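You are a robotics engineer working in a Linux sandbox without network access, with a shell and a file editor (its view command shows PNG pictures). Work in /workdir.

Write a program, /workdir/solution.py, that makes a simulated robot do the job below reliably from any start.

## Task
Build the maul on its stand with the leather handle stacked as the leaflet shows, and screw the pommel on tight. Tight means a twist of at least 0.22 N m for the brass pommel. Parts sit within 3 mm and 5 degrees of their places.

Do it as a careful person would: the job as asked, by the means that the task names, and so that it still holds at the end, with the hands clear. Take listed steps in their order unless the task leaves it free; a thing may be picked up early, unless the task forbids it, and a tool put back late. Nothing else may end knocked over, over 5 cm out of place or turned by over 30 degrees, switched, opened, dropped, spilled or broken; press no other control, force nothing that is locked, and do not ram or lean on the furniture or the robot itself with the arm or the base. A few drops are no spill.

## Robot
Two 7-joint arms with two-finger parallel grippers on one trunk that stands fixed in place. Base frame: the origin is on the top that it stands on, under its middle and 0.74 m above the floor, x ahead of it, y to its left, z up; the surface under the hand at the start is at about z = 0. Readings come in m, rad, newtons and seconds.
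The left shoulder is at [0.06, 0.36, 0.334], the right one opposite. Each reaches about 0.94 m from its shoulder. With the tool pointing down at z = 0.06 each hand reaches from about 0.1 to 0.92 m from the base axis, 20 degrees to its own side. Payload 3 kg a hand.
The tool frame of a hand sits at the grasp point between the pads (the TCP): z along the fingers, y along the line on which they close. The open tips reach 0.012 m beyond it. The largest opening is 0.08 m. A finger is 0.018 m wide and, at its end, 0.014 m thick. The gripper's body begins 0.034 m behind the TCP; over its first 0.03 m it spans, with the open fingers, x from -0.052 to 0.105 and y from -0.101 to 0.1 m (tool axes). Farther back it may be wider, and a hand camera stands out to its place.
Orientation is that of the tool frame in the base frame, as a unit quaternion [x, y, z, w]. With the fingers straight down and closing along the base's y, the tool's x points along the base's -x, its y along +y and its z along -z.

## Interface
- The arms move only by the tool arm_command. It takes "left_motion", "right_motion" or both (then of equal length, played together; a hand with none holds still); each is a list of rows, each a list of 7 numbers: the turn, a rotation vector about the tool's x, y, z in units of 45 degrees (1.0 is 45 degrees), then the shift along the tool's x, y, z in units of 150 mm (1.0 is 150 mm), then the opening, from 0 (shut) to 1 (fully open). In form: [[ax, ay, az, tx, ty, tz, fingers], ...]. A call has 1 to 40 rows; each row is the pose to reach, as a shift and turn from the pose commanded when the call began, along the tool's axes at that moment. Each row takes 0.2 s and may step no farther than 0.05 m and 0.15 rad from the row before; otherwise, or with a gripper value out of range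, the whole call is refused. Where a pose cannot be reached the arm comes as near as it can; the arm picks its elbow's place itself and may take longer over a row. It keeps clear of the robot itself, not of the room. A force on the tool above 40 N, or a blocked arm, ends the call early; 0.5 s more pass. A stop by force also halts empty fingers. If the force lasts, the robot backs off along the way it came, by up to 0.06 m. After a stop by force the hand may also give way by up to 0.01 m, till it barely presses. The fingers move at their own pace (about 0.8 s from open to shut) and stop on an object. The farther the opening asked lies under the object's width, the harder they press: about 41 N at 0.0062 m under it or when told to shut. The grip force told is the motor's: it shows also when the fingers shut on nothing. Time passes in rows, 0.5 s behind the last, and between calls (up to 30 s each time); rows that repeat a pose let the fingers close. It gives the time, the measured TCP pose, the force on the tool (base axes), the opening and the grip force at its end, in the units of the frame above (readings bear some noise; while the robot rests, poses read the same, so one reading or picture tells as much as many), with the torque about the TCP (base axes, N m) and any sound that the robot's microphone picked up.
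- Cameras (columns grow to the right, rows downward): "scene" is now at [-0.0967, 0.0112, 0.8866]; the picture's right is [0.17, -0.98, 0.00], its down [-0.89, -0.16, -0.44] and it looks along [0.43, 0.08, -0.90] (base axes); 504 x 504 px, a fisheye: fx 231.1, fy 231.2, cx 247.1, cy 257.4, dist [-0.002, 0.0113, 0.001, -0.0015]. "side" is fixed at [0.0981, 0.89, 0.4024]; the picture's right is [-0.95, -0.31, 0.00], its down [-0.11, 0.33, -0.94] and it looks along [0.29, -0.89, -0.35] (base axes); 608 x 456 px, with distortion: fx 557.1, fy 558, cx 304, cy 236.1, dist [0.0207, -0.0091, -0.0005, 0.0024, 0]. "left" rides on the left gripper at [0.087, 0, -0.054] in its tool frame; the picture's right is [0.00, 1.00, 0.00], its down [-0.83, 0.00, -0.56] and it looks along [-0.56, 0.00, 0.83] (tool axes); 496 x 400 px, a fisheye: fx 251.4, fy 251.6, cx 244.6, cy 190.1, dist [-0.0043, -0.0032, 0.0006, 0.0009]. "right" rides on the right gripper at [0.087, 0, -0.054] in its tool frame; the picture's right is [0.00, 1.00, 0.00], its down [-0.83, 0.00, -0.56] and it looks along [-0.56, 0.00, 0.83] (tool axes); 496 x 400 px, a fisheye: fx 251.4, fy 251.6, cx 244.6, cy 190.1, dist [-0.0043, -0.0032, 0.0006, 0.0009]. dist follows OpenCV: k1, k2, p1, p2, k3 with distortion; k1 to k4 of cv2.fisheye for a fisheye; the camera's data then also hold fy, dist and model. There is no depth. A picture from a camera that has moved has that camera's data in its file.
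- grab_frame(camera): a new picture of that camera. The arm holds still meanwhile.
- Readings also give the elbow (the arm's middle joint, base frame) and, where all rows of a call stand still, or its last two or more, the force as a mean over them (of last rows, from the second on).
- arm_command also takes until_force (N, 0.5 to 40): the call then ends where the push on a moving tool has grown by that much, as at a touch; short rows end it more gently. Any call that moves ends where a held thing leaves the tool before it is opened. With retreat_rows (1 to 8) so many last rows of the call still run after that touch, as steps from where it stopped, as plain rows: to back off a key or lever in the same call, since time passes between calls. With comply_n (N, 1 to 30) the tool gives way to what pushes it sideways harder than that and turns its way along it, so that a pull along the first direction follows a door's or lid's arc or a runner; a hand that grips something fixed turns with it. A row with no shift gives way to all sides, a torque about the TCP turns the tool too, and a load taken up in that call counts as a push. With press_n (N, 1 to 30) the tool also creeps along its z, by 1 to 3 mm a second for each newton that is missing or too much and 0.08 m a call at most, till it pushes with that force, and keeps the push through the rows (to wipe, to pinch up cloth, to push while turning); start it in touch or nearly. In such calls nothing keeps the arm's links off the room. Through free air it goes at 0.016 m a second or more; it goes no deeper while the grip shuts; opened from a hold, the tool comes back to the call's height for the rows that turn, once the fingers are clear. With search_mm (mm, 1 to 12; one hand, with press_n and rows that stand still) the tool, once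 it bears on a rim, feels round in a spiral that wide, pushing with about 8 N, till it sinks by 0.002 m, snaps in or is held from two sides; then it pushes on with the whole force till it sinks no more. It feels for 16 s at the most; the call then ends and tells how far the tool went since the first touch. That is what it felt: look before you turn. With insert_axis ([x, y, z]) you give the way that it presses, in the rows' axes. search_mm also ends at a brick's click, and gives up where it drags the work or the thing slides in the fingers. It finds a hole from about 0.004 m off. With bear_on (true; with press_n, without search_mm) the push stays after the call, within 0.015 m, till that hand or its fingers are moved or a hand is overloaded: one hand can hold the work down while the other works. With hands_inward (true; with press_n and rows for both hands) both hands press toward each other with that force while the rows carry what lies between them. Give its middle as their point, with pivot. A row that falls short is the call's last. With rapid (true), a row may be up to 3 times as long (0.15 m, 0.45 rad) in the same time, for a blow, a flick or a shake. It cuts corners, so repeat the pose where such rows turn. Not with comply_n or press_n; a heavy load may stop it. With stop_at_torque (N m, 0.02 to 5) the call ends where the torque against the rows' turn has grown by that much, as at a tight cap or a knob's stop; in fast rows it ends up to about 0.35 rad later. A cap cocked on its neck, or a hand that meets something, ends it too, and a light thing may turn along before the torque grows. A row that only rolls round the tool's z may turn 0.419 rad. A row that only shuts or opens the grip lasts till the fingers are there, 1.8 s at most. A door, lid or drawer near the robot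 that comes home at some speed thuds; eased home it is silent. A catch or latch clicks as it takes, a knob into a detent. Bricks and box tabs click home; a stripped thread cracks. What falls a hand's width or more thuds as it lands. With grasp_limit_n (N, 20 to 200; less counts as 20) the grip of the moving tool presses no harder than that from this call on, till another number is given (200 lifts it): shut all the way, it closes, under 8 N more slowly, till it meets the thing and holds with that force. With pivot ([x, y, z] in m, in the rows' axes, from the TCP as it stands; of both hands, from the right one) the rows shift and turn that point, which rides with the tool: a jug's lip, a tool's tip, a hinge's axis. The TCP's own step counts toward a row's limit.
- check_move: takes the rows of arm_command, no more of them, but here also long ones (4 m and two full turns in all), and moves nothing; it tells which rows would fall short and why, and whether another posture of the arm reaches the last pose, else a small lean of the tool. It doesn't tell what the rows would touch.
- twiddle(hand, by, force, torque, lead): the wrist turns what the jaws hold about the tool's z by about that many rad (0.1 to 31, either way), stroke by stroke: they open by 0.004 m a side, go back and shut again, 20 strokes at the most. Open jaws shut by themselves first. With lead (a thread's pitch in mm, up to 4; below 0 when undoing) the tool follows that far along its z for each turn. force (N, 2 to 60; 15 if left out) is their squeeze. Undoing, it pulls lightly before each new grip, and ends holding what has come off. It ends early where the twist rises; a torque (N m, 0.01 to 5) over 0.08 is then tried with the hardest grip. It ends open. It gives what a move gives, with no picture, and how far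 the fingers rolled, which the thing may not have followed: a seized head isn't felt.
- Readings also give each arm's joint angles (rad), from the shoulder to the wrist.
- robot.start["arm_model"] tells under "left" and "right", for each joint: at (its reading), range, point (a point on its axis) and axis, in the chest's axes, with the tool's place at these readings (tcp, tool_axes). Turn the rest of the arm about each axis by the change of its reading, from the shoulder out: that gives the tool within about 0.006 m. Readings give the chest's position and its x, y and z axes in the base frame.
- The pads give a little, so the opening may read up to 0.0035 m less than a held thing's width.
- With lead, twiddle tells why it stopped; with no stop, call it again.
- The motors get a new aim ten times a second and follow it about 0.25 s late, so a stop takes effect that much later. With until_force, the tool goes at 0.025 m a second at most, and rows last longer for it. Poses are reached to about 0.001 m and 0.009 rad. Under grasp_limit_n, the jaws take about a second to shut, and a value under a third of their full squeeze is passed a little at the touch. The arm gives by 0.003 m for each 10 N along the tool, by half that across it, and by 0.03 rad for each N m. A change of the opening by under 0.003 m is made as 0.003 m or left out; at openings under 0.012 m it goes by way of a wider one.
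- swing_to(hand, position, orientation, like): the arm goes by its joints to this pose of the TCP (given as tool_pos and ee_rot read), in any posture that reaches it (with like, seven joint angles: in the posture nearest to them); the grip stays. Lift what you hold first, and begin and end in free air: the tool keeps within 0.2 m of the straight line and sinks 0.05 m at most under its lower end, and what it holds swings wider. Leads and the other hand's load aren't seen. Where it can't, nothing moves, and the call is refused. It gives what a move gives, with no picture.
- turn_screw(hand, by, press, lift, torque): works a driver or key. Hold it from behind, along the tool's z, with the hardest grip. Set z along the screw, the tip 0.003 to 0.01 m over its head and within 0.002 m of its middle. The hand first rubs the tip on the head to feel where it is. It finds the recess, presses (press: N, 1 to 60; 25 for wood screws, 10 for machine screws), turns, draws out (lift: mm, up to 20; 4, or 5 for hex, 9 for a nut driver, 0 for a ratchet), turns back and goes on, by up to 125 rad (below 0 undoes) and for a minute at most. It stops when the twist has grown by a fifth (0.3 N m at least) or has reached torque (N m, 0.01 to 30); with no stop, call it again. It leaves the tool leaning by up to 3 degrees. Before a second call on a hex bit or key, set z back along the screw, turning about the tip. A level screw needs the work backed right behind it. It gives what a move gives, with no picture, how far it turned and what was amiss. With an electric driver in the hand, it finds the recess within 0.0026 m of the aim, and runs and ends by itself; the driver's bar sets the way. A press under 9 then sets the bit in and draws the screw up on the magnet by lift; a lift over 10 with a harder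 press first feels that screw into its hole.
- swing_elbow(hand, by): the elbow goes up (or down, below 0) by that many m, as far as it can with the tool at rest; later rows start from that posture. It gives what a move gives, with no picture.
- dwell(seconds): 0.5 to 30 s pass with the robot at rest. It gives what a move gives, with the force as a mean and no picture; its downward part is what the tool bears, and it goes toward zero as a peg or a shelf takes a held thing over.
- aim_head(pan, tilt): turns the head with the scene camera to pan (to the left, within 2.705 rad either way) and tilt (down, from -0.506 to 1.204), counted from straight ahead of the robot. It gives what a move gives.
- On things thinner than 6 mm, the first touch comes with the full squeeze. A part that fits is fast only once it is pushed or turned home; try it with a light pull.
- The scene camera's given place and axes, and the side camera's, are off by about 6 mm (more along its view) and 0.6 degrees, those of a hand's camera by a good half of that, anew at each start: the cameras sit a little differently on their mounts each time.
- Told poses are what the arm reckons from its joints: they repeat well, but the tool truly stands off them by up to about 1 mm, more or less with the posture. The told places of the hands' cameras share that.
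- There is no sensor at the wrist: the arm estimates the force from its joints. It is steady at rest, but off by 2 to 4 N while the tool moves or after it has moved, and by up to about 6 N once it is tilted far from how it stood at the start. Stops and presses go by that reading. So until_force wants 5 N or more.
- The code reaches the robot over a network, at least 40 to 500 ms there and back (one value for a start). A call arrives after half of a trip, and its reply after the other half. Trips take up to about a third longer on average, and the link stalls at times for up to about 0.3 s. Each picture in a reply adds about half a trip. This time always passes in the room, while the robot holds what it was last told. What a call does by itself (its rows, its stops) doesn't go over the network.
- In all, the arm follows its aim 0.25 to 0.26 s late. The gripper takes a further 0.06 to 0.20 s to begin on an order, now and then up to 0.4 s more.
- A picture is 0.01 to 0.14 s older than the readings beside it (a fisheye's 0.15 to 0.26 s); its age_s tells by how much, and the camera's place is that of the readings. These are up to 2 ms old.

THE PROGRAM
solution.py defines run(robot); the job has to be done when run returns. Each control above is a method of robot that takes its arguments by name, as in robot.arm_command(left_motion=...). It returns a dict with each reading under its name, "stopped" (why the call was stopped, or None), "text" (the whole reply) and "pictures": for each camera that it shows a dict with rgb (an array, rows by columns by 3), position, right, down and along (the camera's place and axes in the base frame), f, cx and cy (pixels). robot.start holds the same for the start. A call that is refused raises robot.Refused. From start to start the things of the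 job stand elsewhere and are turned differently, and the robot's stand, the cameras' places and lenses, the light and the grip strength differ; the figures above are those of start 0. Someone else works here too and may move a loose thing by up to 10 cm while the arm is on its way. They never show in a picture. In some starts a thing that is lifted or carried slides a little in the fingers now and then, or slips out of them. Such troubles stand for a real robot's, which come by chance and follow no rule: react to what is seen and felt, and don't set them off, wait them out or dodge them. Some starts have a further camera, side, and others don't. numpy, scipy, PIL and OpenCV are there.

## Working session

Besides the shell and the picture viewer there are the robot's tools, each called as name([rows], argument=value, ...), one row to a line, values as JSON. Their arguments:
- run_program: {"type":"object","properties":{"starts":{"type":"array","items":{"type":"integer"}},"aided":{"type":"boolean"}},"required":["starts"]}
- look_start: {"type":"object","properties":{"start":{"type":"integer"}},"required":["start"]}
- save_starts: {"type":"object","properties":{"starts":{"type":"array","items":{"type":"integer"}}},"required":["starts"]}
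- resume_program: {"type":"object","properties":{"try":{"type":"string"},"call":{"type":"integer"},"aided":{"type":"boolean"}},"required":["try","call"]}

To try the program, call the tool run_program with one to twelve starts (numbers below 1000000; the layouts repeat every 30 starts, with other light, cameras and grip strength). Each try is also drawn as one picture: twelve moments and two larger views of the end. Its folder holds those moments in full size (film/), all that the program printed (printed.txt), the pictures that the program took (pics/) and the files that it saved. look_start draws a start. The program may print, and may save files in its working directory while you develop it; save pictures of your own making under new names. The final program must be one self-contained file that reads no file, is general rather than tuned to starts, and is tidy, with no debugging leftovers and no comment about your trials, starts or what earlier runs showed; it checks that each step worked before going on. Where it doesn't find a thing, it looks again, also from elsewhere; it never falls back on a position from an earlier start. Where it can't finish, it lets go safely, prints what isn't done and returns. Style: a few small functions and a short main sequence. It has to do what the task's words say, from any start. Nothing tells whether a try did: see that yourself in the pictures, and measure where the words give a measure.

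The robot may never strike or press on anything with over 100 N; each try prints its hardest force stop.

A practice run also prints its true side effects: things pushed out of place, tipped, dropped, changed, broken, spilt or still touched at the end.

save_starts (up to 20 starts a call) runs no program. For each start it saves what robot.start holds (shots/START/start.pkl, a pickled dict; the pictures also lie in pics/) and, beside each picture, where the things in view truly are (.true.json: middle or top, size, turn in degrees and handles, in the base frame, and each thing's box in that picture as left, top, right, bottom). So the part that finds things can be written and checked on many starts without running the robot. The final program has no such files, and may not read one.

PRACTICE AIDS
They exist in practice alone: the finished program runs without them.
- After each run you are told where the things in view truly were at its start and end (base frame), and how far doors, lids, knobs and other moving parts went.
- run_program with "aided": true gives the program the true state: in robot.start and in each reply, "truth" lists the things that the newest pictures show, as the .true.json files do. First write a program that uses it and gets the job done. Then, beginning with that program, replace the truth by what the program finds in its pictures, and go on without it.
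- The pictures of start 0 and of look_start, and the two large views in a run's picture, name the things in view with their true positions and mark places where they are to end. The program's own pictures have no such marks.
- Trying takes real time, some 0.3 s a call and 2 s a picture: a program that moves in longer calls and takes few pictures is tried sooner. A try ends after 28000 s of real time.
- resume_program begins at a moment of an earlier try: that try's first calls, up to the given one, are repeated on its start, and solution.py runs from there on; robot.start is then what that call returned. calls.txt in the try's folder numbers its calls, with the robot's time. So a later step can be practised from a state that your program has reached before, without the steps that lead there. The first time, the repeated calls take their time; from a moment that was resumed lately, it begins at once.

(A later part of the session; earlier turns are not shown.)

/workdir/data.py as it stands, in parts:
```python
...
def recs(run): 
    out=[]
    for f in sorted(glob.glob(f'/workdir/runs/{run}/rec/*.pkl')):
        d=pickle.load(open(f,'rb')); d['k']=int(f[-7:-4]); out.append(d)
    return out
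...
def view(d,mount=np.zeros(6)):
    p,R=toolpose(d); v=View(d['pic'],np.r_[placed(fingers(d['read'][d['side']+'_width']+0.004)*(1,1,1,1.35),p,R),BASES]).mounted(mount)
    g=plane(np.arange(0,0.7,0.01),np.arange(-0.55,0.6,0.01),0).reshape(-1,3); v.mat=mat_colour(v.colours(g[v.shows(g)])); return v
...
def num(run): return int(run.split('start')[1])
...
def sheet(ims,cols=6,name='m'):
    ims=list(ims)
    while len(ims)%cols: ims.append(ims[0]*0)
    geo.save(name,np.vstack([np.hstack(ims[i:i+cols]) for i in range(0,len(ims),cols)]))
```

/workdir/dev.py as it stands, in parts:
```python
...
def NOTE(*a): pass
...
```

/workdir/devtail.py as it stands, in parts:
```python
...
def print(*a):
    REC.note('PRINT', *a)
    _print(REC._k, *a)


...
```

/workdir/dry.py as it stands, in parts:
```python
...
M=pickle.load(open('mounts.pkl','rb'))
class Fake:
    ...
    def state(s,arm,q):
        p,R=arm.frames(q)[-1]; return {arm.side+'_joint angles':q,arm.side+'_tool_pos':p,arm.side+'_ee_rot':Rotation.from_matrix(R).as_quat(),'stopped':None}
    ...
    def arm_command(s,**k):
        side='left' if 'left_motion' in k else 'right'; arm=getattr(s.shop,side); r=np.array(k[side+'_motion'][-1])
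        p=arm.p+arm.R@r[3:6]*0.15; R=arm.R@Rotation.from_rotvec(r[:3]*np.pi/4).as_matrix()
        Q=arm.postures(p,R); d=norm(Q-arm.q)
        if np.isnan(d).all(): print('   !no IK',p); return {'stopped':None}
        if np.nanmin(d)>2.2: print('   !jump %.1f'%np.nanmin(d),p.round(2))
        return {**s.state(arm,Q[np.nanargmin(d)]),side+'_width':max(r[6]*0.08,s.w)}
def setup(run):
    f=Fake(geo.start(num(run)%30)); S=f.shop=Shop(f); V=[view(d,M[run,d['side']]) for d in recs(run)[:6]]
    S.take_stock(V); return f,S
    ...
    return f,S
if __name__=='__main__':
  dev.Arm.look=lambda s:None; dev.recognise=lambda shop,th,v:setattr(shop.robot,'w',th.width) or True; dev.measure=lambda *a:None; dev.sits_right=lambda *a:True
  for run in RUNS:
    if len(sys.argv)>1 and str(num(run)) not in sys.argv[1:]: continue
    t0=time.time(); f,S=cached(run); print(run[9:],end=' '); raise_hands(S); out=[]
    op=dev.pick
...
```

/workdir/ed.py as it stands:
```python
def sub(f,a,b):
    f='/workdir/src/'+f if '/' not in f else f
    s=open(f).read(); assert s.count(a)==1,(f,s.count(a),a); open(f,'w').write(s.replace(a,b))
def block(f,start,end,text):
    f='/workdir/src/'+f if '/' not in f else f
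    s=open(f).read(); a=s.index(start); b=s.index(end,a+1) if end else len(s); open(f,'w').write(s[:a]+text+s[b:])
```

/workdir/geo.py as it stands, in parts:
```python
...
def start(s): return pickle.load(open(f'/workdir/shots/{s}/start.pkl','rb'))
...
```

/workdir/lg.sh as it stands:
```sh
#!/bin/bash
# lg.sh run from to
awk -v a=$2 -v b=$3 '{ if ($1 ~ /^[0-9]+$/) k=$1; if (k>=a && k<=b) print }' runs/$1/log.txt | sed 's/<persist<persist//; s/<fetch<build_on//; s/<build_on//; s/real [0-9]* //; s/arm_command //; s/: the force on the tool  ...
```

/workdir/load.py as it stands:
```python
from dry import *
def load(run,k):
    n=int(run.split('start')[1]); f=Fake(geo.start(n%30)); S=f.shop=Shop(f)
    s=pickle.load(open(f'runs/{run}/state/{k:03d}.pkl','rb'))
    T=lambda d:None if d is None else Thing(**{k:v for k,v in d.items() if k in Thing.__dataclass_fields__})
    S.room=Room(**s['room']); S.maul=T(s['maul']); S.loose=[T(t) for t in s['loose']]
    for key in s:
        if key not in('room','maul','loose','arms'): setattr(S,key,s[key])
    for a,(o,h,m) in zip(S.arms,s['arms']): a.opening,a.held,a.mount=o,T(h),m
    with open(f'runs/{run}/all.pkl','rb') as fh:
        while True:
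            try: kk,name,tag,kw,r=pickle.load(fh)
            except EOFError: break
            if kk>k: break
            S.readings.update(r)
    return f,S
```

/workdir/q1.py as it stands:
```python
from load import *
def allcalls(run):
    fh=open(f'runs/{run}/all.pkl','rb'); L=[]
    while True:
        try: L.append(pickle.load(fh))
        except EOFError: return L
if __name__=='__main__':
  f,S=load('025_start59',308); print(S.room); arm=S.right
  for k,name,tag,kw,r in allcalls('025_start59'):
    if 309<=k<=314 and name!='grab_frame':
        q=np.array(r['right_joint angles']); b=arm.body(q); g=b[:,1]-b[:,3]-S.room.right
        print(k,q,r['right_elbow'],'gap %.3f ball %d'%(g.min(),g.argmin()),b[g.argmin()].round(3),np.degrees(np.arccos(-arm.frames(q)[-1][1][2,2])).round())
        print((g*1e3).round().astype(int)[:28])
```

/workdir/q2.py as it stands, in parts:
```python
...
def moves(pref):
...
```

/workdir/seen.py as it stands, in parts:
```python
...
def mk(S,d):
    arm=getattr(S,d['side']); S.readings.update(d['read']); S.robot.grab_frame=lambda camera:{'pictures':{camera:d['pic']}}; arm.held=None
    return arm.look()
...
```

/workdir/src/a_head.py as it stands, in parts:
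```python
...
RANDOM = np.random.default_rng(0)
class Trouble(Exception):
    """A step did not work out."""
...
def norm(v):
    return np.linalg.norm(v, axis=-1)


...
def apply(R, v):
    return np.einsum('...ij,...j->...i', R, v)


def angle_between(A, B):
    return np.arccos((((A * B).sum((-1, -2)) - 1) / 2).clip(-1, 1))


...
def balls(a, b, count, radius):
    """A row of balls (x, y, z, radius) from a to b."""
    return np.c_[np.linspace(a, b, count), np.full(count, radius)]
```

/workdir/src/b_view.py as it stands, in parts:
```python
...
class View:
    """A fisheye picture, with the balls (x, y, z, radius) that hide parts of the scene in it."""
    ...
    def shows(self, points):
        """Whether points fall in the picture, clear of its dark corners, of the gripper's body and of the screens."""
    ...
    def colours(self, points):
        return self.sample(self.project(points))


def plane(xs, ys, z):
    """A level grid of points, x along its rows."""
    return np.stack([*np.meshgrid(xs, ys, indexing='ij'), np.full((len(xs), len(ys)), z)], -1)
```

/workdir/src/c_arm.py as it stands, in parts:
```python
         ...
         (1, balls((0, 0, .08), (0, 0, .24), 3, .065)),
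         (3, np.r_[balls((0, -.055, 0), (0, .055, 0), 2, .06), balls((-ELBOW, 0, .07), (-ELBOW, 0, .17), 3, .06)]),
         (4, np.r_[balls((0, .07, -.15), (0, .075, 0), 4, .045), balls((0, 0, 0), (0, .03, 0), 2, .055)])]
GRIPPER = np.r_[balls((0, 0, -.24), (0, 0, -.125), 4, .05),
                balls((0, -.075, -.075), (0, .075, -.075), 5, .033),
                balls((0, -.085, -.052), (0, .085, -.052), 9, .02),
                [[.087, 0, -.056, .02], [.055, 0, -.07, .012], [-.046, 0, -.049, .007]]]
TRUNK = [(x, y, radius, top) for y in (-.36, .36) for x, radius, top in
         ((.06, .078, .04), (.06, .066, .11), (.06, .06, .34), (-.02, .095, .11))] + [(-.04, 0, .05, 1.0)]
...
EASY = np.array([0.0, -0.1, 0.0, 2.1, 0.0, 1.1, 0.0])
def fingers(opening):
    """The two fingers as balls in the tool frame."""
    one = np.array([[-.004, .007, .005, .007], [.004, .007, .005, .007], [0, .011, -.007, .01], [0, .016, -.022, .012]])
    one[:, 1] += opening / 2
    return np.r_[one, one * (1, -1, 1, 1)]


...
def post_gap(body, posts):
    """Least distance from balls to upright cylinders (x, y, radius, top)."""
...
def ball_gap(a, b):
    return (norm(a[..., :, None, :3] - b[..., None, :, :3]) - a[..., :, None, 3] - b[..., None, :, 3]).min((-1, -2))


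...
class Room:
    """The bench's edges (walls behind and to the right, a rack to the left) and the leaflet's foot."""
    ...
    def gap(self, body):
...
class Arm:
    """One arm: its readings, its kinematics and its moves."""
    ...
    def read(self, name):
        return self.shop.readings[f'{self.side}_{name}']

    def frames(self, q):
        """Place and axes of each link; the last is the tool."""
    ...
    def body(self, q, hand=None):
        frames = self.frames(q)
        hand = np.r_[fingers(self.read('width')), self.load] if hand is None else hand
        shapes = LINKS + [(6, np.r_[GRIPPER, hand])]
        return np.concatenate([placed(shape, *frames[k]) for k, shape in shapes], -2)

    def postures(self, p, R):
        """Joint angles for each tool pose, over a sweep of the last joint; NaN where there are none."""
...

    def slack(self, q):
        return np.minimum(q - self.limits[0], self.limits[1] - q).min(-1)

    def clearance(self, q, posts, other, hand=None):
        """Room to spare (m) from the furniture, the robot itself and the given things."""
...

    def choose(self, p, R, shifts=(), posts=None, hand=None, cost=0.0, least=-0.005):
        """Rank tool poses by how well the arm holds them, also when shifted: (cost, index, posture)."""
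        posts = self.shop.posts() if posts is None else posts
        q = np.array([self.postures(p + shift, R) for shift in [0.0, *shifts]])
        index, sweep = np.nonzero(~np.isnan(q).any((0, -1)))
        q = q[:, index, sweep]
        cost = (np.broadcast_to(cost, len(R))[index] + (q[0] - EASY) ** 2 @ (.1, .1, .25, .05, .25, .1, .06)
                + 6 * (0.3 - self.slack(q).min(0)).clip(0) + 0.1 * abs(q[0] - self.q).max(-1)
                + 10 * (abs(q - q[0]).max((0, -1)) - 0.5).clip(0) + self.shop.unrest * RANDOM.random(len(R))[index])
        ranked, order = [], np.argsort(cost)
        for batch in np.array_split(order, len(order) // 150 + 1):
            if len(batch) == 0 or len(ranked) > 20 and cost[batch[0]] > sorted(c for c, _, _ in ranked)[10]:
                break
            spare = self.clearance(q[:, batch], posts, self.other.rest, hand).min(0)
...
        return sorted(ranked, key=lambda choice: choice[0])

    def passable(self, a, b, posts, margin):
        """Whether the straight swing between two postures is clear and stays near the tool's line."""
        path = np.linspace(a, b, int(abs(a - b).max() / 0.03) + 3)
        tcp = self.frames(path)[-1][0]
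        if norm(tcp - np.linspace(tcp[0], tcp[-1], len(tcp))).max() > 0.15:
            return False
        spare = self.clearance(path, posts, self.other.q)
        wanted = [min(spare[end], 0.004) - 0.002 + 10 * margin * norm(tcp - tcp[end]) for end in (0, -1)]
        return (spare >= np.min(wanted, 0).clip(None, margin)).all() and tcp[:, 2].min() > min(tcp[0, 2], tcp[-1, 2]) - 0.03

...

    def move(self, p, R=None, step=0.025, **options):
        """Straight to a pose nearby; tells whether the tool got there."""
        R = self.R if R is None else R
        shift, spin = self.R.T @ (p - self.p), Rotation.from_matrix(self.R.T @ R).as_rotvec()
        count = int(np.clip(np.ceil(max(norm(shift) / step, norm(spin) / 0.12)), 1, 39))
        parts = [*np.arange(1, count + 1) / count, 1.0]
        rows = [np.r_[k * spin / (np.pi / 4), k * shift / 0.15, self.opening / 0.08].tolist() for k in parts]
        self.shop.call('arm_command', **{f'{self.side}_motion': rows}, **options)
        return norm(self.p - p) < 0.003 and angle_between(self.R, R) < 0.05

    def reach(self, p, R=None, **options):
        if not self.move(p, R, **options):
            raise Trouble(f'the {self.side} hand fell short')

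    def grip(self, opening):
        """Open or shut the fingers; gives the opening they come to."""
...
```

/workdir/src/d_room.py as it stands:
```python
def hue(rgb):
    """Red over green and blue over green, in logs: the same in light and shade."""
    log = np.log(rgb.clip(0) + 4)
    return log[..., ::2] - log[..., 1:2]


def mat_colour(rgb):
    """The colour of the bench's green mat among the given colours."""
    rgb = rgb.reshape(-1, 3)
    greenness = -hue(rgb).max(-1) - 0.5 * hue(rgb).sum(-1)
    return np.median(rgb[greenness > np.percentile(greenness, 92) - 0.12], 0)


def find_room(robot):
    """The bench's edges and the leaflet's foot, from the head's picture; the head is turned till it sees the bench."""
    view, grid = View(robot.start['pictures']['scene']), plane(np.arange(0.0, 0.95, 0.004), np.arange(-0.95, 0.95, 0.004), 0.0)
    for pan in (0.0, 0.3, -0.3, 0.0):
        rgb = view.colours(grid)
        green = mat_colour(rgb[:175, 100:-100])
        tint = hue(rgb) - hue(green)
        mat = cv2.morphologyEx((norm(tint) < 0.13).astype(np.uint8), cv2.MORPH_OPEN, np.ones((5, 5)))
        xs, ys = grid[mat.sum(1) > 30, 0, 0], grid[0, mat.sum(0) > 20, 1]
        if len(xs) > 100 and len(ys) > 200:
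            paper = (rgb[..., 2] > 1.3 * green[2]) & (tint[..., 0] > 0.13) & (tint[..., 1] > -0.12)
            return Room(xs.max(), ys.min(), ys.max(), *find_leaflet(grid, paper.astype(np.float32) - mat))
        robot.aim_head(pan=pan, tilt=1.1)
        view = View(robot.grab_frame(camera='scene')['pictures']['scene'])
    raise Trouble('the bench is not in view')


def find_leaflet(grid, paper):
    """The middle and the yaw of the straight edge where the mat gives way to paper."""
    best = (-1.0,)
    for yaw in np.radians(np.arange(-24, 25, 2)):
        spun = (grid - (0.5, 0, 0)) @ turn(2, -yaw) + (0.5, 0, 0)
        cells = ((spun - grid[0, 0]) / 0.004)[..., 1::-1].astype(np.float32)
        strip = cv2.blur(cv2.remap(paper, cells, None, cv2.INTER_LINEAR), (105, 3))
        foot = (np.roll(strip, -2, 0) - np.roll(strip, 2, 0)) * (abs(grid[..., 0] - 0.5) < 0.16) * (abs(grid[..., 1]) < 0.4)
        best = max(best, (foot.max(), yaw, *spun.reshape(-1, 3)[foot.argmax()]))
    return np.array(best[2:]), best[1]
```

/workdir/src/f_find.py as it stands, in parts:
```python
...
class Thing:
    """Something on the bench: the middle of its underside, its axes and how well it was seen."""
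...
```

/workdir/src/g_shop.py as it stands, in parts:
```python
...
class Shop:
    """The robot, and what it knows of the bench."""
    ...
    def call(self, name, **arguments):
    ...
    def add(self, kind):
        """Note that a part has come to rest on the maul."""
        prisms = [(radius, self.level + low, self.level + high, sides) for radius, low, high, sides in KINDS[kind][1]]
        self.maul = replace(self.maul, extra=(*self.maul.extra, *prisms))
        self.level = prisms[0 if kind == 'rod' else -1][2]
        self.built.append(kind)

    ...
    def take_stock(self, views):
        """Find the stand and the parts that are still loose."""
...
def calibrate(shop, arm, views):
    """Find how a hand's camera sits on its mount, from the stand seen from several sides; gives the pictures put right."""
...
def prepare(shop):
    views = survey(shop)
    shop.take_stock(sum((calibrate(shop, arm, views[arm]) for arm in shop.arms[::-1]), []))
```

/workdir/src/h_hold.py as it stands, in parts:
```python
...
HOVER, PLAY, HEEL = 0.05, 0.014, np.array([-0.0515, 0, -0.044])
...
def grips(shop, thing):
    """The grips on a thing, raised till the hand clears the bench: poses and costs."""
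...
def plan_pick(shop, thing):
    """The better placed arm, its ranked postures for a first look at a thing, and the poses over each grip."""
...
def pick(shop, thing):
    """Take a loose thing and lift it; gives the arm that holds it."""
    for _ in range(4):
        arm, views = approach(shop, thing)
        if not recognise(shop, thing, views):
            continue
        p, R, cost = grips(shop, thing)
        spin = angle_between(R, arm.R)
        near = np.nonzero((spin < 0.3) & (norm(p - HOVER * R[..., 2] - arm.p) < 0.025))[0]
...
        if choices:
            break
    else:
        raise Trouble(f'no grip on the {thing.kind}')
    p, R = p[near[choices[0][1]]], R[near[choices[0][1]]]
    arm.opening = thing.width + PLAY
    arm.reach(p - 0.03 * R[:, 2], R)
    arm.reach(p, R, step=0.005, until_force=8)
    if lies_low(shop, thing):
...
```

```bash
cd /workdir && cat > q3.py <<'EOF'
from q2 import *
for run in sorted(os.path.basename(r) for p in ('023','024','025') for r in glob.glob('runs/%s*'%p)):
    ks=sorted(int(f[-7:-4]) for f in glob.glob(f'runs/{run}/state/*.pkl')); f,S=load(run,ks[0]); r=S.room
    out={}
    for k,name,tag,kw,rd in allcalls(run):
        for s in('left','right'):
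            if s+'_joint angles' in rd:
                b=getattr(S,s).body(np.array(rd[s+'_joint angles']),np.zeros((0,4)))
                g=r.gap(b[3:,None]); 
                for part,sl in(('L',slice(0,14)),('G',slice(14,None))):
                    key=s[0]+part; v=(g[sl].min(),k,g[sl].argmin()+3+sl.start)
                    out[key]=min(out.get(key,v),v)
    print(run[2:],'right %.3f left %.3f w %.3f far %.3f'%(r.right,r.left,r.left-r.right,r.far),' '.join('%s %.0f(%d,%d)'%(k,v[0]*1e3,v[1],v[2]) for k,v in out.items()))
EOF
python q3.py; grep -l "leant\|hardest press" runs/0[12]*/log.txt
```

```text
3_start10 right -0.538 left 0.662 w 1.200 far 0.752 lL 54(110,14) lG 12(39,25) rL 49(173,6) rG 48(17,17)
3_start14 right -0.550 left 0.670 w 1.220 far 0.748 lL 33(186,14) lG 24(270,17) rL 23(309,6) rG 24(306,21)
3_start17 right -0.538 left 0.678 w 1.216 far 0.696 lL 50(27,14) lG 4(78,17) rL 40(295,6) rG 12(229,26)
3_start19 right -0.730 left 0.466 w 1.196 far 0.736 lL 38(165,14) lG 21(76,21) rL 92(291,14) rG 25(18,21)
3_start23 right -0.618 left 0.570 w 1.188 far 0.740 lL 38(4,14) lG 15(43,25) rL 66(264,6) rG 26(321,17)
3_start24 right -0.574 left 0.630 w 1.204 far 0.740 lL 51(4,14) lG 16(109,17) rL 60(237,6) rG 31(17,21)
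3_start5 right -0.542 left 0.662 w 1.204 far 0.736 lL 21(277,14) lG 20(183,21) rL 57(311,6) rG 28(17,17)
3_start8 right -0.538 left 0.666 w 1.204 far 0.744 lL 40(156,14) lG -2(156,17) rL 47(68,5) rG 25(187,21)
4_start36 right -0.530 left 0.682 w 1.212 far 0.740 lL 42(71,14) lG 20(254,25) rL 34(51,5) rG 40(202,25)
4_start37 right -0.534 left 0.662 w 1.196 far 0.748 lL 58(79,14) lG 41(4,25) rL 41(84,5) rG 30(335,25)
4_start39 right -0.538 left 0.678 w 1.216 far 0.744 lL 36(93,14) lG 20(96,17) rL 56(86,6) rG 44(311,37)
4_start41 right -0.522 left 0.678 w 1.200 far 0.748 lL 47(121,14) lG 41(4,25) rL 32(195,6) rG 41(190,21)
4_start42 right -0.522 left 0.670 w 1.192 far 0.760 lL 63(358,14) lG 30(427,17) rL 41(9,6) rG 38(120,21)
4_start43 right -0.546 left 0.670 w 1.216 far 0.752 lL 59(34,14) lG 41(4,25) rL 53(263,6) rG 28(17,17)
4_start45 right -0.642 left 0.546 w 1.188 far 0.728 lL 22(56,7) lG 35(26,25) rL 96(182,6) rG 37(17,21)
4_start48 right -0.534 left 0.666 w 1.200 far 0.744 lL 54(122,14) lG 19(1,21) rL 36(160,6) rG 13(328,17)
5_start42 right -0.522 left 0.670 w 1.192 far 0.760 lL 66(4,14) lG 36(1,37) rL 45(120,6) rG 39(120,21)
5_start45 right -0.642 left 0.546 w 1.188 far 0.728 lL 26(245,14) lG 12(224,35) rL 77(89,15) rG 26(89,17)
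5_start50 right -0.530 left 0.670 w 1.200 far 0.748 lL 33(86,14) lG 25(142,21) rL 41(193,6) rG 53(229,21)
5_start52 right -0.534 left 0.662 w 1.196 far 0.752 lL 80(26,14) lG 24(1,37) rL 48(193,6) rG 41(17,17)
5_start55 right -0.526 left 0.682 w 1.208 far 0.760 lL 53(53,14) lG 37(26,25) rL 40(199,6) rG 37(17,21)
5_start57 right -0.598 left 0.614 w 1.212 far 0.708 lL 36(300,14) lG 32(56,21) rL 5(92,5) rG 35(17,17)
5_start58 right -0.618 left 0.570 w 1.188 far 0.740 lL 35(184,14) lG 30(281,34) rL 70(290,6) rG 44(17,17)
5_start59 right -0.542 left 0.650 w 1.192 far 0.752 lL 50(35,14) lG 17(187,37) rL 1(334,6) rG 14(333,17)
runs/011_start14/log.txt
runs/011_start25/log.txt
runs/011_start5/log.txt
runs/019_start0/log.txt
runs/025_start59/log.txt
```

```bash
cd /workdir && ./lg.sh 025_start59 333 336 300; cat > q4.py <<'EOF'
from seen import *
def trace(views):
    grid = plane(np.arange(0.0, 0.95, 0.004), np.arange(-0.95, 0.95, 0.004), 0.0)
    weights = np.array([view.shows(grid) / norm(view.p - grid) ** 4 for view in views])
    rgb = sum(weight[..., None] * view.colours(grid) / view.mat for weight, view in zip(weights, views)) / (weights.sum(0)[..., None] + 1e-6)
    rgb=rgb*views[0].mat; green=views[0].mat
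    tint = hue(rgb) - hue(green)
    mat = cv2.morphologyEx((norm(tint) < 0.13).astype(np.uint8), cv2.MORPH_OPEN, np.ones((5, 5)))
    xs, ys = grid[mat.sum(1) > 30, 0, 0], grid[0, mat.sum(0) > 20, 1]
    paper = (rgb[..., 2] > 1.3 * green[2]) & (tint[..., 0] > 0.13) & (tint[..., 1] > -0.12)
    return Room(xs.max(), ys.min(), ys.max(), *find_leaflet(grid, paper.astype(np.float32) - mat)),rgb,mat
ims=[]
for run in sorted(os.path.basename(r) for p in ('023','024','025') for r in glob.glob('runs/%s*'%p)):
    ks=sorted(int(f[-7:-4]) for f in glob.glob(f'runs/{run}/state/*.pkl')); f,S=load(run,ks[1]); r0=S.room
    views=[mk(S,d) for d in recs(run)[:6]]
    r,rgb,mat=trace(views)
    print(run[2:],' | '.join('%.3f %.3f w %.3f far %.3f leaf %.3f %.3f %4.0f'%(r.right,r.left,r.left-r.right,r.far,*r.leaflet[:2],np.degrees(r.leaflet_yaw)) for r in(r0,r)))
    im=rgb.clip(0,255).astype(np.uint8); im[mat>0]=im[mat>0]//2+np.array([0,0,127],np.uint8); ims.append(im[::-1,::-1])
sheet(ims[::2],3)
EOF
python q4.py
```

```text
333 t=506.7 right move<reach<pick [0.3835, -0.4064, 0.05] w 0.0502 F [0.9, 1.2, 1.1] q    hardest press of base, trunk or arm so far: 174 N | stops so far: 1
334 t=508.6 right move<reach<pick [0.3831, -0.3969, 0.0218] w 0.0502 F [-1.1, 1.5, 2.3] q   {'until_force': 8} hardest press of base, trunk or arm so far: 174 N | stops so far: 1
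335 t=510.3 right grip<pick [0.3831, -0.397, 0.0219] w 0.0357 F [-1.8, 1.3, 2.1] q    hardest press of base, trunk or arm so far: 174 N | stops so far: 1
336 t=511.5 right move<lift_out<pick [0.3833, -0.4061, 0.0506] w 0.0357 F [-1.5, -1.3, 0.3] q    hardest press of base, trunk or arm so far: 174 N | stops so far: 1
3_start10 -0.538 0.662 w 1.200 far 0.752 leaf 0.536 0.107    2 | -0.538 0.662 w 1.200 far 0.740 leaf 0.528 0.103    2
3_start14 -0.550 0.670 w 1.220 far 0.748 leaf 0.508 -0.037    6 | -0.538 0.658 w 1.196 far 0.740 leaf 0.502 -0.042    8
3_start17 -0.538 0.678 w 1.216 far 0.696 leaf 0.439 0.016    2 | -0.538 0.662 w 1.200 far 0.692 leaf 0.436 0.012    2
3_start19 -0.730 0.466 w 1.196 far 0.736 leaf 0.460 -0.074    0 | -0.734 0.458 w 1.192 far 0.740 leaf 0.467 -0.087    2
3_start23 -0.618 0.570 w 1.188 far 0.740 leaf 0.481 0.031   -2 | -0.638 0.562 w 1.200 far 0.740 leaf 0.477 0.023   -2
3_start24 -0.574 0.630 w 1.204 far 0.740 leaf 0.500 0.014   -2 | -0.586 0.610 w 1.196 far 0.740 leaf 0.500 -0.002   -2
3_start5 -0.542 0.662 w 1.204 far 0.736 leaf 0.524 0.115    2 | -0.538 0.662 w 1.200 far 0.740 leaf 0.524 0.115    2
3_start8 -0.538 0.666 w 1.204 far 0.744 leaf 0.457 0.085    2 | -0.538 0.658 w 1.196 far 0.740 leaf 0.460 0.082    0
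4_start36 -0.530 0.682 w 1.212 far 0.740 leaf 0.492 0.001   10 | -0.538 0.658 w 1.196 far 0.740 leaf 0.494 -0.011   10
4_start37 -0.534 0.662 w 1.196 far 0.748 leaf 0.491 -0.038   -2 | -0.538 0.662 w 1.200 far 0.740 leaf 0.486 -0.046   -2
4_start39 -0.538 0.678 w 1.216 far 0.744 leaf 0.504 0.082    0 | -0.538 0.658 w 1.196 far 0.740 leaf 0.504 0.078    0
4_start41 -0.522 0.678 w 1.200 far 0.748 leaf 0.524 -0.010    0 | -0.542 0.662 w 1.204 far 0.744 leaf 0.516 -0.022    0
4_start42 -0.522 0.670 w 1.192 far 0.760 leaf 0.528 0.006    0 | -0.538 0.658 w 1.196 far 0.740 leaf 0.512 -0.006    0
4_start43 -0.546 0.670 w 1.216 far 0.752 leaf 0.537 0.017   -2 | -0.538 0.662 w 1.200 far 0.740 leaf 0.528 0.013   -2
4_start45 -0.642 0.546 w 1.188 far 0.728 leaf 0.492 -0.118   -2 | -0.638 0.558 w 1.196 far 0.736 leaf 0.500 -0.110   -2
4_start48 -0.534 0.666 w 1.200 far 0.744 leaf 0.490 0.062   -2 | -0.538 0.658 w 1.196 far 0.736 leaf 0.486 0.059   -2
5_start42 -0.522 0.670 w 1.192 far 0.760 leaf 0.528 0.006    0 | -0.538 0.662 w 1.200 far 0.740 leaf 0.512 -0.006    0
5_start45 -0.642 0.546 w 1.188 far 0.728 leaf 0.492 -0.114   -2 | -0.638 0.558 w 1.196 far 0.740 leaf 0.504 -0.110   -2
5_start50 -0.530 0.670 w 1.200 far 0.748 leaf 0.516 0.173   -4 | -0.538 0.658 w 1.196 far 0.740 leaf 0.511 0.162   -4
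5_start52 -0.534 0.662 w 1.196 far 0.752 leaf 0.520 0.098    0 | -0.538 0.658 w 1.196 far 0.744 leaf 0.516 0.086    0
5_start55 -0.526 0.682 w 1.208 far 0.760 leaf 0.520 0.074    0 | -0.538 0.658 w 1.196 far 0.740 leaf 0.506 0.054    2
5_start57 -0.598 0.614 w 1.212 far 0.708 leaf 0.447 -0.032    6 | -0.590 0.610 w 1.200 far 0.692 leaf 0.433 -0.040    8
5_start58 -0.618 0.570 w 1.188 far 0.740 leaf 0.531 0.019    2 | -0.638 0.558 w 1.196 far 0.740 leaf 0.532 0.007    2
5_start59 -0.542 0.650 w 1.192 far 0.752 leaf 0.476 0.126    0 | -0.538 0.658 w 1.196 far 0.740 leaf 0.472 0.130    0
```

View /workdir/v/m.png

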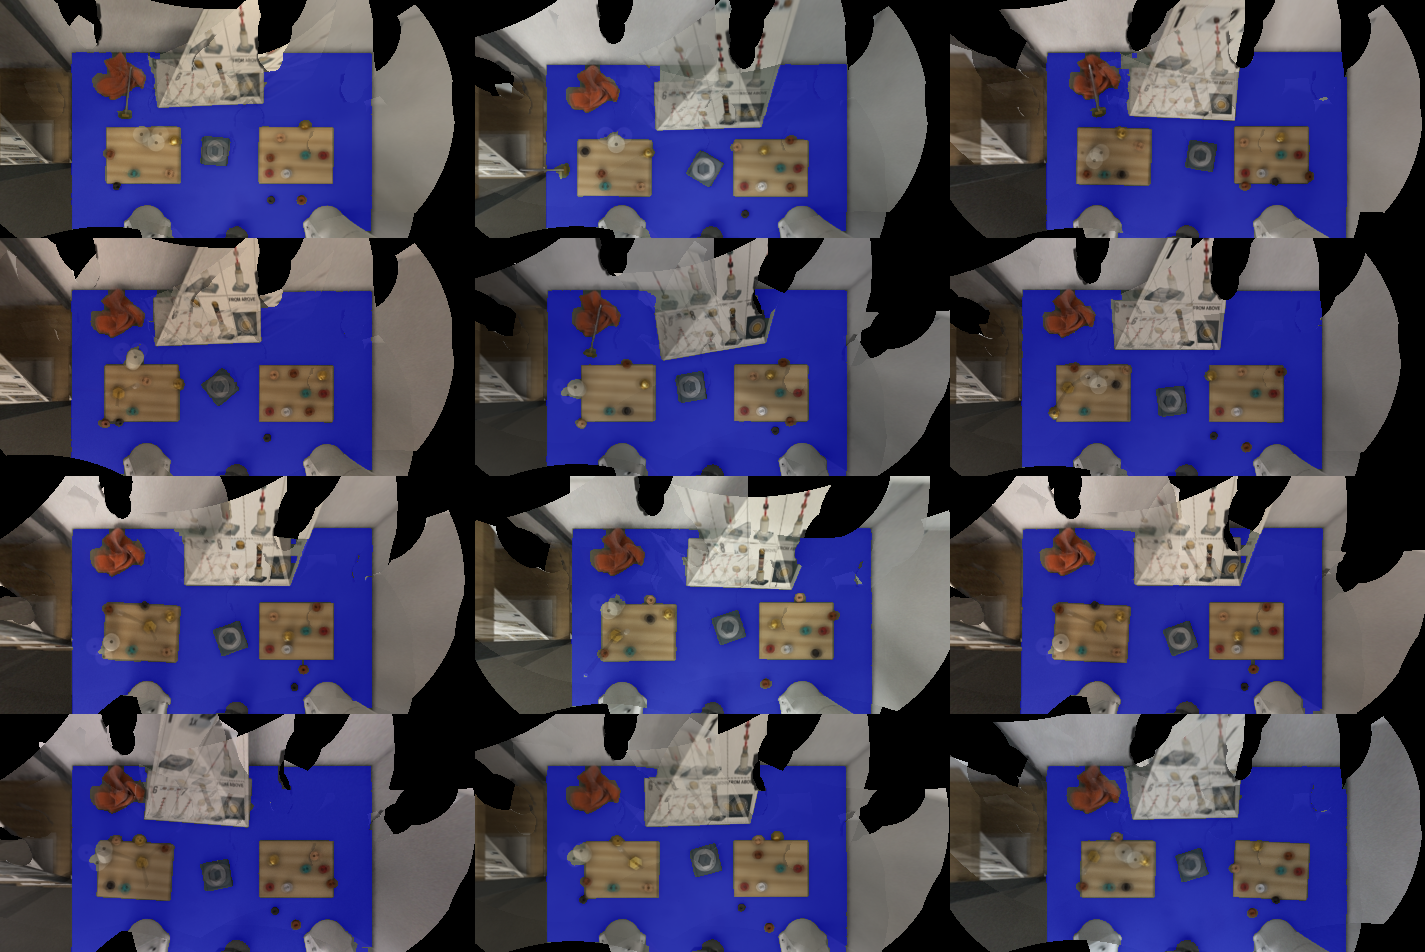

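```bash
cd /workdir && cat > e1.py <<'EOF'
from ed import *
block('d_room.py','def find_room(robot):','def find_leaflet','''def trace_room(views):
    """The bench's edges and the leaflet's foot, from pictures that show the whole mat between them."""
    grid = plane(np.arange(0.0, 0.95, 0.004), np.arange(-0.95, 0.95, 0.004), 0.0)
    weights = np.array([view.shows(grid) / norm(view.p - grid) ** 4 for view in views])[..., None]
    green = views[0].mat
    rgb = green * (weights * [view.colours(grid) / view.mat for view in views]).sum(0) / (weights.sum(0) + 1e-6)
    tint = hue(rgb) - hue(green)
    mat = cv2.morphologyEx((norm(tint) < 0.13).astype(np.uint8), cv2.MORPH_OPEN, np.ones((5, 5)))
    xs, ys = grid[mat.sum(1) > 30, 0, 0], grid[0, mat.sum(0) > 20, 1]
    if len(xs) < 100 or len(ys) < 200:
        raise Trouble('the bench is not in view')
    paper = (rgb[..., 2] > 1.3 * green[2]) & (tint[..., 0] > 0.13) & (tint[..., 1] > -0.12)
    return Room(xs.max(), ys.min(), ys.max(), *find_leaflet(grid, paper.astype(np.float32) - mat))


def find_room(robot):
    """A first idea of the room from the head's camera; the head is turned till it sees the bench."""
    view = View(robot.start['pictures']['scene'])
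    for pan in (0.0, 0.3, -0.3):
        view.mat = mat_colour(view.colours(plane(np.arange(0.0, 0.7, 0.004), np.arange(-0.55, 0.55, 0.004), 0.0)))
        try:
            return trace_room([view])
        except Trouble:
            robot.aim_head(pan=pan, tilt=1.1)
            view = View(robot.grab_frame(camera='scene')['pictures']['scene'])
    raise Trouble('the bench is not in view')


''')
sub('g_shop.py',"""    shop.take_stock(sum((calibrate(shop, arm, views[arm]) for arm in shop.arms[::-1]), []))
""","""    views = sum((calibrate(shop, arm, views[arm]) for arm in shop.arms[::-1]), [])
    shop.room = trace_room(views)
    shop.take_stock(views)
""")
sub('c_arm.py','balls((0, -.055, 0), (0, .055, 0), 2, .06)','balls((0, -.055, 0), (0, .055, 0), 2, .064)')
sub('c_arm.py','    def slack(self, q):','''    def follow(self, q, p, R, steps=8):
        """The postures that a straight move from q to a pose goes through: the joints turn as little as they can."""
        path = []
        for left in range(steps, 0, -1):
            places, axes = (np.stack(part, q.ndim - 1) for part in zip(*self.frames(q)))
            spin = apply(axes, np.eye(3)[2 - np.arange(7) % 2]) * self.sign[:, None]
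            slope = np.concatenate([np.cross(spin, places[..., -1:, :] - places), spin], -1)
            error = [p - places[..., -1, :], Rotation.from_matrix(R @ np.swapaxes(axes[..., -1, :, :], -1, -2)).as_rotvec()]
            q = q + apply(slope, apply(np.linalg.inv(np.swapaxes(slope, -1, -2) @ slope + 1e-6 * np.eye(6)), np.concatenate(error, -1))) / left
            path.append(q := q.clip(*self.limits))
        return np.array(path)

    def slack(self, q):''')
EOF
python e1.py; cat > q5.py <<'EOF'
from q2 import *
f,S=load('025_start59',308); M=moves(['025']); res=[]; t=time.time()
for run,k,tag,s,q0,q1,n in M:
    arm=getattr(S,s); p,R=arm.frames(q1)[-1]; qp=arm.follow(q0,p,R)[-1]
    res.append(norm(arm.body(qp)-arm.body(q1)).max())
print(np.percentile(res,[50,75,90,97,99,100]),time.time()-t)
Q=np.array([m[4] for m in M if m[3]=='left'][:150]); p,R=S.left.frames(Q)[-1]; t=time.time(); P=S.left.follow(Q,p+0.05,R); print(P.shape,time.time()-t,norm(S.left.frames(P[-1])[-1][0]-p-0.05).max())
for n in range(30):
    class Rb: start=geo.start(n)
    r=find_room(Rb); print(n,'%.3f %.3f %.3f'%(r.far,r.right,r.left),r.leaflet.round(3),round(np.degrees(r.leaflet_yaw)),end=' | ' if n%2==0 else '\n')
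EOF
python q5.py
```

```text
[0.0002 0.0003 0.0005 0.0039 0.005  0.0236] 1.9163155555725098
(8, 150, 7) 0.005122184753417969 0.00030214428831817295
0 0.764 -0.574 0.630 [0.529 0.047 0.   ] -6 | 1 0.772 -0.550 0.658 [0.538 0.018 0.   ] -6
2 0.752 -0.538 0.670 [0.504 0.122 0.   ] 0 | 3 0.760 -0.634 0.570 [ 0.548 -0.082  0.   ] 0
4 0.764 -0.538 0.682 [ 0.51  -0.033  0.   ] 10 | 5 0.736 -0.542 0.662 [0.524 0.115 0.   ] 2
6 0.752 -0.538 0.666 [ 0.502 -0.014  0.   ] 10 | 7 0.748 -0.542 0.654 [ 0.489 -0.045  0.   ] -4
8 0.744 -0.538 0.666 [0.457 0.085 0.   ] 2 | 9 0.736 -0.538 0.658 [0.496 0.086 0.   ] 0
10 0.752 -0.538 0.662 [0.536 0.107 0.   ] 2 | 11 0.740 -0.534 0.662 [ 0.517 -0.017  0.   ] 2
12 0.748 -0.542 0.658 [ 0.52 -0.01  0.  ] 0 | 13 0.756 -0.546 0.666 [0.541 0.017 0.   ] -2
14 0.748 -0.550 0.670 [ 0.508 -0.037  0.   ] 6 | 15 0.764 -0.638 0.562 [ 0.52  -0.103  0.   ] -2
16 0.748 -0.538 0.662 [0.485 0.09  0.   ] 2 | 17 0.696 -0.538 0.678 [0.439 0.016 0.   ] 2
18 0.744 -0.538 0.650 [0.49  0.058 0.   ] -2 | 19 0.736 -0.730 0.466 [ 0.46  -0.074  0.   ] 0
20 0.728 -0.526 0.666 [0.504 0.17  0.   ] -4 | 21 0.748 -0.542 0.662 [0.507 0.123 0.   ] 6
22 0.752 -0.526 0.678 [0.524 0.102 0.   ] 0 | 23 0.740 -0.618 0.570 [0.481 0.031 0.   ] -2
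24 0.740 -0.574 0.630 [0.5   0.014 0.   ] -2 | 25 0.748 -0.530 0.686 [0.508 0.07  0.   ] 0
26 0.732 -0.518 0.662 [0.497 0.142 0.   ] -2 | 27 0.716 -0.598 0.618 [ 0.444 -0.034  0.   ] 8
28 0.756 -0.638 0.562 [0.544 0.014 0.   ] 0 | 29 0.748 -0.518 0.670 [0.48  0.146 0.   ] 0
```

```bash
cd /workdir && cat > e1.py <<'EOF'
from ed import *
block('c_arm.py','    def choose(self','    def passable','''    def choose(self, p, R, shifts=(), posts=None, hand=None, cost=0.0, least=-0.005, straight=False):
        """Rank tool poses by how well the arm takes them up and goes on to the shifted ones: (cost, index, posture)."""
        posts = self.shop.posts() if posts is None else posts
        q = self.follow(np.tile(self.q, (len(R), 1)), p, R)[-1, :, None] if straight else self.postures(p, R)
        index, sweep = np.nonzero(~np.isnan(q).any(-1))
        q, stops = [q[index, sweep]], np.array([(p + shift)[index] for shift in [0.0, *shifts]])
        for stop in stops[1:]:
            q.append(self.follow(q[-1], stop, R[index], 4)[-1])
        q = np.array(q)
        good = ((self.slack(q) > 0.03) & (norm(self.frames(q)[-1][0] - stops) < 0.002)).all(0)
        q, index = q[:, good], index[good]
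        cost = (np.broadcast_to(cost, len(R))[index] + (q[0] - EASY) ** 2 @ (.1, .1, .25, .05, .25, .1, .06)
                + 6 * (0.3 - self.slack(q).min(0)).clip(0) + 0.1 * abs(q[0] - self.q).max(-1)
                + 10 * (abs(q - q[0]).max((0, -1)) - 0.5).clip(0) + self.shop.unrest * RANDOM.random(len(R))[index])
        ranked, order = [], np.argsort(cost)
        for batch in np.array_split(order, len(order) // 150 + 1):
            if len(batch) == 0 or len(ranked) > 20 and cost[batch[0]] > sorted(c for c, _, _ in ranked)[10]:
                break
            spare = self.clearance(q[:, batch], posts, self.other.rest, hand).min(0)
            ranked += [(cost[k] + 60 * max(0.02 - s, 0) + 1000 * max(-s, 0), index[k], q[0, k]) for k, s in zip(batch, spare) if s > least]
        return sorted(ranked, key=lambda choice: choice[0])

''')
block('c_arm.py','    def move(self','    def reach','''    def move(self, p, R=None, step=0.025, **options):
        """Straight toward a pose nearby, as far as the arm stays off the furniture; tells whether the tool got there."""
        R = self.R if R is None else R
        gaps = self.shop.room.gap(self.body(np.r_[[self.q], self.follow(self.q, p, R)], GRIPPER)[:, 3:])
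        share = np.cumprod(gaps[1:] > min(gaps[0] - 0.001, 0.005)).mean()
        shift, spin = share * self.R.T @ (p - self.p), share * Rotation.from_matrix(self.R.T @ R).as_rotvec()
        count = int(np.clip(np.ceil(max(norm(shift) / step, norm(spin) / 0.12)), 1, 39))
        parts = [*np.arange(1, count + 1) / count, 1.0]
        rows = [np.r_[k * spin / (np.pi / 4), k * shift / 0.15, self.opening / 0.08].tolist() for k in parts]
        if share < 1:
            NOTE('guard', share, gaps)
        self.shop.call('arm_command', **{f'{self.side}_motion': rows}, **options)
        return norm(self.p - p) < 0.003 and angle_between(self.R, R) < 0.05

'''.replace("        if share < 1:\n            NOTE('guard', share, gaps)\n","        NOTE('guard', share, gaps) if share < 1 else None\n"))
sub('h_hold.py',"""        choices = arm.choose(p[near], R[near], [], shop.posts(thing), fingers(thing.width + PLAY), (cost + 3 * spin)[near], -0.007)
""","""        ahead = 0.03 * R[near, :, 2]
        choices = arm.choose(p[near] - ahead, R[near], [ahead], shop.posts(thing), fingers(thing.width + PLAY), (cost + 3 * spin)[near], -0.007, True)
""")
s=open('dry.py').read()
a=s.index('def setup(run):'); b=s.index("if __name__")
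s=s[:a]+'''LATEST={num(r)%30:os.path.basename(r) for r in sorted(glob.glob('/workdir/runs/019_*')+glob.glob('/workdir/runs/02[3-9]_*'))}
LATEST[26]='011_start26'
RUNS=[LATEST[k] for k in sorted(LATEST)]
def setup(run):
    f=Fake(geo.start(num(run)%30)); S=f.shop=Shop(f); st=sorted(glob.glob(f'/workdir/runs/{run}/state/*.pkl'))
    mounts=dict(zip(('left','right'),[a[2] for a in pickle.load(open(st[1],'rb'))['arms']])) if st else {s:M[run,s] for s in('left','right')}
    V=[view(d,mounts[d['side']]) for d in recs(run)[:6]]
    S.room=trace_room(V); S.take_stock(V); return f,S
def cached(run):
    fn=f'/tmp/stock2_{run}.pkl'
    f=Fake(geo.start(num(run)%30)); S=f.shop=Shop(f)
    if not os.path.exists(fn):
        _,S0=setup(run); pickle.dump((S0.maul.__dict__,[t.__dict__ for t in S0.loose],S0.heights,S0.bare,S0.room.__dict__),open(fn,'wb'))
    m,l,S.heights,S.bare,r=pickle.load(open(fn,'rb')); S.room=Room(**r); S.maul=Thing(**m); S.loose=[Thing(**t) for t in l]; S.surveyed=True
    return f,S
'''+s[b:]
s=s.replace("str(num(run)) not in","str(num(run)%30) not in").replace("print(run[9:],end=' ')","print(num(run)%30,end=' ')")
s=s.replace("""        Q=arm.postures(p,R); d=norm(Q-arm.q)
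        if np.isnan(d).all(): print('   !no IK',p); return {'stopped':None}
        if np.nanmin(d)>2.2: print('   !jump %.1f'%np.nanmin(d),p.round(2))
        return {**s.state(arm,Q[np.nanargmin(d)]),""","""        q=arm.follow(arm.follow(arm.q,p,R)[-1],p,R)[-1]
        if arm.slack(q)<0.005: print('   !limit',sys._getframe(3).f_code.co_name,q.round(1))
        return {**s.state(arm,q),""")
s=s.replace("  dev.Arm.look=lambda","  dev.NOTE=lambda t,*a:t=='guard' and print('   !guard',sys._getframe(2).f_code.co_name,a[0],a[1].round(3)[[0,-1]])\n  dev.Arm.look=lambda")
open('dry.py','w').write(s)
EOF
python e1.py; cat dev.py; (timeout 570 python dry.py $(seq 0 2 29) > /tmp/d1.txt 2>&1 & timeout 570 python dry.py $(seq 1 2 29) > /tmp/d2.txt 2>&1; wait; cat /tmp/d1.txt /tmp/d2.txt)
```

```text
import glob,time,sys,os,pickle,json
def NOTE(*a): pass
for _f in sorted(glob.glob('/workdir/src/[a-z]_*.py')): exec(compile(open(_f).read(),_f,'exec'))
import geo
np.set_printoptions(precision=4,suppress=True,linewidth=200)
0 rodL29 turL48 tanR47 swings 55 26s
2 rodL29 tanR48 natL47 turL47 blaL47 swings 49 24s
4 rodL29 blaL47 turL47 tanL29 swings 52 27s
6 rodL80 rodL14 blaL47 turL47 tanR47 natL62 blaR48 swings 57 26s
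8 rodL120 rodR80 rodR14 blaR55 turL47 tanR47 blaL69 swings 70 32s
10 rodL87 rodL14 blaL69 turL47 tanR48 swings 53 23s
12 rodL29 blaR48 tanR48 natL47 turL47 swings 46 25s
14 rodL14 blaR47 turL47 tanR55 swings 56 24s
16    !limit lift_out [ 1.8  1.  -1.6  3.   1.4  0.9  0.3]
no free way for the left arm
rodL120 rodR80 rodL39 blaL47 turL47 tanL61 tanR55 natR61 blaR47 swings 66 31s
18 rodL14 tanL69 tanR69 turL47 swings 50 23s
20 rodL29 tanR55 swings 48 23s
22 rodL14 blaL47 turL47 blaR47 swings 52 24s
24    !limit lift_out [ 0.  -0.2 -0.3  3.  -0.3  0.3  1.6]
rodL104 rodR80 rodR14 turL47 blaR69 swings 59 23s
26 rodL80 rodR29 heaL47 blaL47 turL47 tanR47 blaR48 swings 51 25s
28 rodL14 tanR48 turL47 FAIL black disc: the right arm cannot get there approach wasR47 swings 53 21s
1 rodL14 blaL39 tanR47 swings 49 25s
3 rodL87 rodL14 blaR48 turL48 natL48 tanR48 wasR47 swings 52 28s
5 rodL29 turL47 tanL54 tanR47 blaL69 swings 51 22s
7 rodL14 turL47 tanL47 natL47 tanR48 swings 45 23s
9 rodL14 turL47 tanR55 swings 50 23s
11 rodL14 blaL61 turL47 swings 48 22s
13 rodL29 blaR47 turL47 tanR48 natL47 swings 53 19s
15 rodL29 blaR47 turL47 tanR48 tanL47 wasR47 swings 53 22s
17    !limit lift_out [ 1.7  1.3 -1.4  2.7 -2.2 -0.6  1. ]
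rodL149 rodL134 rodR87 rodL39 turL48 tanR48 natL47 swings 76 31s
19 rodL29 blaR48 natL69 redR48 wasR47 swings 57 26s
21 rodL14 blaL47 turL47 natL61 blaR69 swings 57 23s
23 rodL87 rodL29 tanL29 tanL47 tanR47 turL47 blaR47 wasR47 swings 58 24s
25 rodL29 turL47 tanR55 swings 60 29s
27 rodL29 blaR54 redR48 tanR48 natL47 turL54 blaL47 wasR47 swings 64 28s
29 rodL14 turL47 tanR47 swings 57 24s
```

```bash
cd /workdir && cat > q6.py <<'EOF'
from load import *
f,S=cached('025_start58'); 
for a in S.arms: S.readings.update(f.state(a,a.rest))
th=min(S.loose,key=lambda t:norm(t.p[:2]-(0.209,-0.354))); print(th.kind,th.p,th.axis,np.degrees(th.tilt))
S.loose=[t for t in S.loose if t.kind in('washer','pommel') or t is th]; print([(t.kind,t.p.round(3)) for t in S.loose])
dev.LEANS=np.radians([0, 15, 30, 40, 48, 55, 62, 70,78,86])
p,R,c=grips(S,th); print(len(p))
def terms(arm,q,posts,hand):
    body=arm.body(q,hand)
    return np.array([S.room.gap(body[3:])-0.012,(body[:,2]-body[:,3]).min(),post_gap(body[6:],TRUNK)-0.039,ball_gap(body[:6],body[11:])-0.015,ball_gap(body[3:],arm.other.body(arm.other.rest))-0.02,post_gap(body[6:],posts)-0.004]).round(3)
for arm in S.arms:
    ch=arm.choose(p,R,[],S.posts(th),fingers(th.width+PLAY),least=-0.05); done=set()
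    for c,k,q in ch:
      if k not in done and len(done)<8: done.add(k); print(arm.side,round(c,2),'lean',np.degrees(np.arccos(-R[k,2,2])).round(),'rel',np.degrees(np.arccos(-R[k,:,2]@th.axis)).round(),R[k,:,2].round(2),p[k].round(3),terms(arm,q,S.posts(th),fingers(th.width+PLAY)))
print(sorted((round(np.degrees(np.arccos(-r[:,2]@th.axis))),round(np.degrees(np.arctan2(r[1,0],r[0,0])))) for r in R))
print(plan_pick(S,th)[1][:2])
EOF
python q6.py
```

```text
black disc [ 0.2113 -0.3545  0.0062] [-0.5478 -0.0165  0.8364] 33.23630614901209
[('black disc', array([ 0.211, -0.354,  0.006])), ('washer', array([ 0.256, -0.297,  0.017])), ('pommel', array([ 0.416, -0.282,  0.009]))]
51
left 1.39 lean 54.0 rel 86.0 [-0.77 -0.25 -0.59] [ 0.211 -0.352  0.026] [0.157 0.009 0.019 0.227 0.146 0.007]
left 1.46 lean 46.0 rel 78.0 [-0.68 -0.24 -0.7 ] [ 0.211 -0.352  0.024] [0.184 0.007 0.005 0.231 0.138 0.011]
left 1.61 lean 45.0 rel 78.0 [-0.7   0.01 -0.71] [ 0.21  -0.355  0.027] [0.162 0.013 0.005 0.236 0.141 0.015]
left 1.78 lean 50.0 rel 78.0 [-0.59 -0.48 -0.65] [ 0.209 -0.35   0.026] [0.187 0.005 0.002 0.219 0.124 0.001]
left 13.23 lean 38.0 rel 70.0 [-0.57 -0.23 -0.79] [ 0.209 -0.353  0.024] [ 0.183  0.007 -0.011  0.227  0.106  0.017]
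left 13.92 lean 37.0 rel 70.0 [-0.6   0.01 -0.8 ] [ 0.208 -0.355  0.027] [ 0.162  0.013 -0.011  0.237  0.119  0.019]
left 16.4 lean 42.0 rel 70.0 [-0.49 -0.46 -0.74] [ 0.207 -0.351  0.026] [ 0.205  0.005 -0.014  0.22   0.102  0.006]
left 30.06 lean 30.0 rel 62.0 [-0.46 -0.21 -0.86] [ 0.207 -0.353  0.024] [ 0.182  0.007 -0.027  0.229  0.085  0.022]
right 1.14 lean 53.0 rel 86.0 [-0.8   0.01 -0.6 ] [ 0.212 -0.355  0.026] [0.139 0.012 0.021 0.124 0.47  0.01 ]
right 1.21 lean 54.0 rel 86.0 [-0.77  0.27 -0.58] [ 0.211 -0.358  0.027] [0.135 0.009 0.017 0.14  0.494 0.016]
right 1.29 lean 54.0 rel 86.0 [-0.77 -0.25 -0.59] [ 0.211 -0.352  0.026] [0.144 0.009 0.019 0.109 0.455 0.007]
right 1.98 lean 46.0 rel 78.0 [-0.68 -0.24 -0.7 ] [ 0.211 -0.352  0.024] [0.151 0.007 0.005 0.085 0.462 0.011]
right 2.08 lean 47.0 rel 78.0 [-0.68  0.27 -0.69] [ 0.21  -0.357  0.025] [0.129 0.007 0.004 0.123 0.493 0.017]
right 2.1 lean 45.0 rel 78.0 [-0.7   0.01 -0.71] [ 0.21  -0.355  0.027] [0.139 0.013 0.005 0.103 0.475 0.015]
right 2.2 lean 50.0 rel 78.0 [-0.59 -0.48 -0.65] [ 0.209 -0.35   0.026] [0.153 0.005 0.002 0.062 0.443 0.001]
right 2.24 lean 51.0 rel 78.0 [-0.6   0.5  -0.63] [ 0.208 -0.36   0.027] [0.096 0.005 0.    0.127 0.502 0.024]
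[(0, -163), (0, -18), (0, -1), (0, 17), (0, 162), (0, 179), (15, -165), (15, -22), (15, -1), (15, 20), (15, 165), (15, 180), (30, -167), (30, -154), (30, 50), (30, 154), (30, 167), (30, 180), (40, -180), (40, -168), (40, -157), (40, 157), (40, 169), (48, -180), (48, -169), (48, -159), (48, 160), (48, 170), (55, -180), (55, -170), (55, -161), (55, 162), (55, 171), (62, -179), (62, -171), (62, -163), (62, 165), (62, 173), (70, -179), (70, -173), (70, -166), (70, 168), (70, 174), (78, -179), (78, -174), (78, -170), (78, 173), (78, 177), (86, -179), (86, -177), (86, 180)]
[(np.float64(5.142269464926994), np.int64(18), array([ 0.0262,  0.1459,  0.1307,  2.68  , -0.1631,  1.116 ,  0.1281])), (np.float64(5.25382128935939), np.int64(18), array([-0.6871,  0.2162,  0.8061,  2.6728, -0.3033,  1.1475,  0.2499]))]
```

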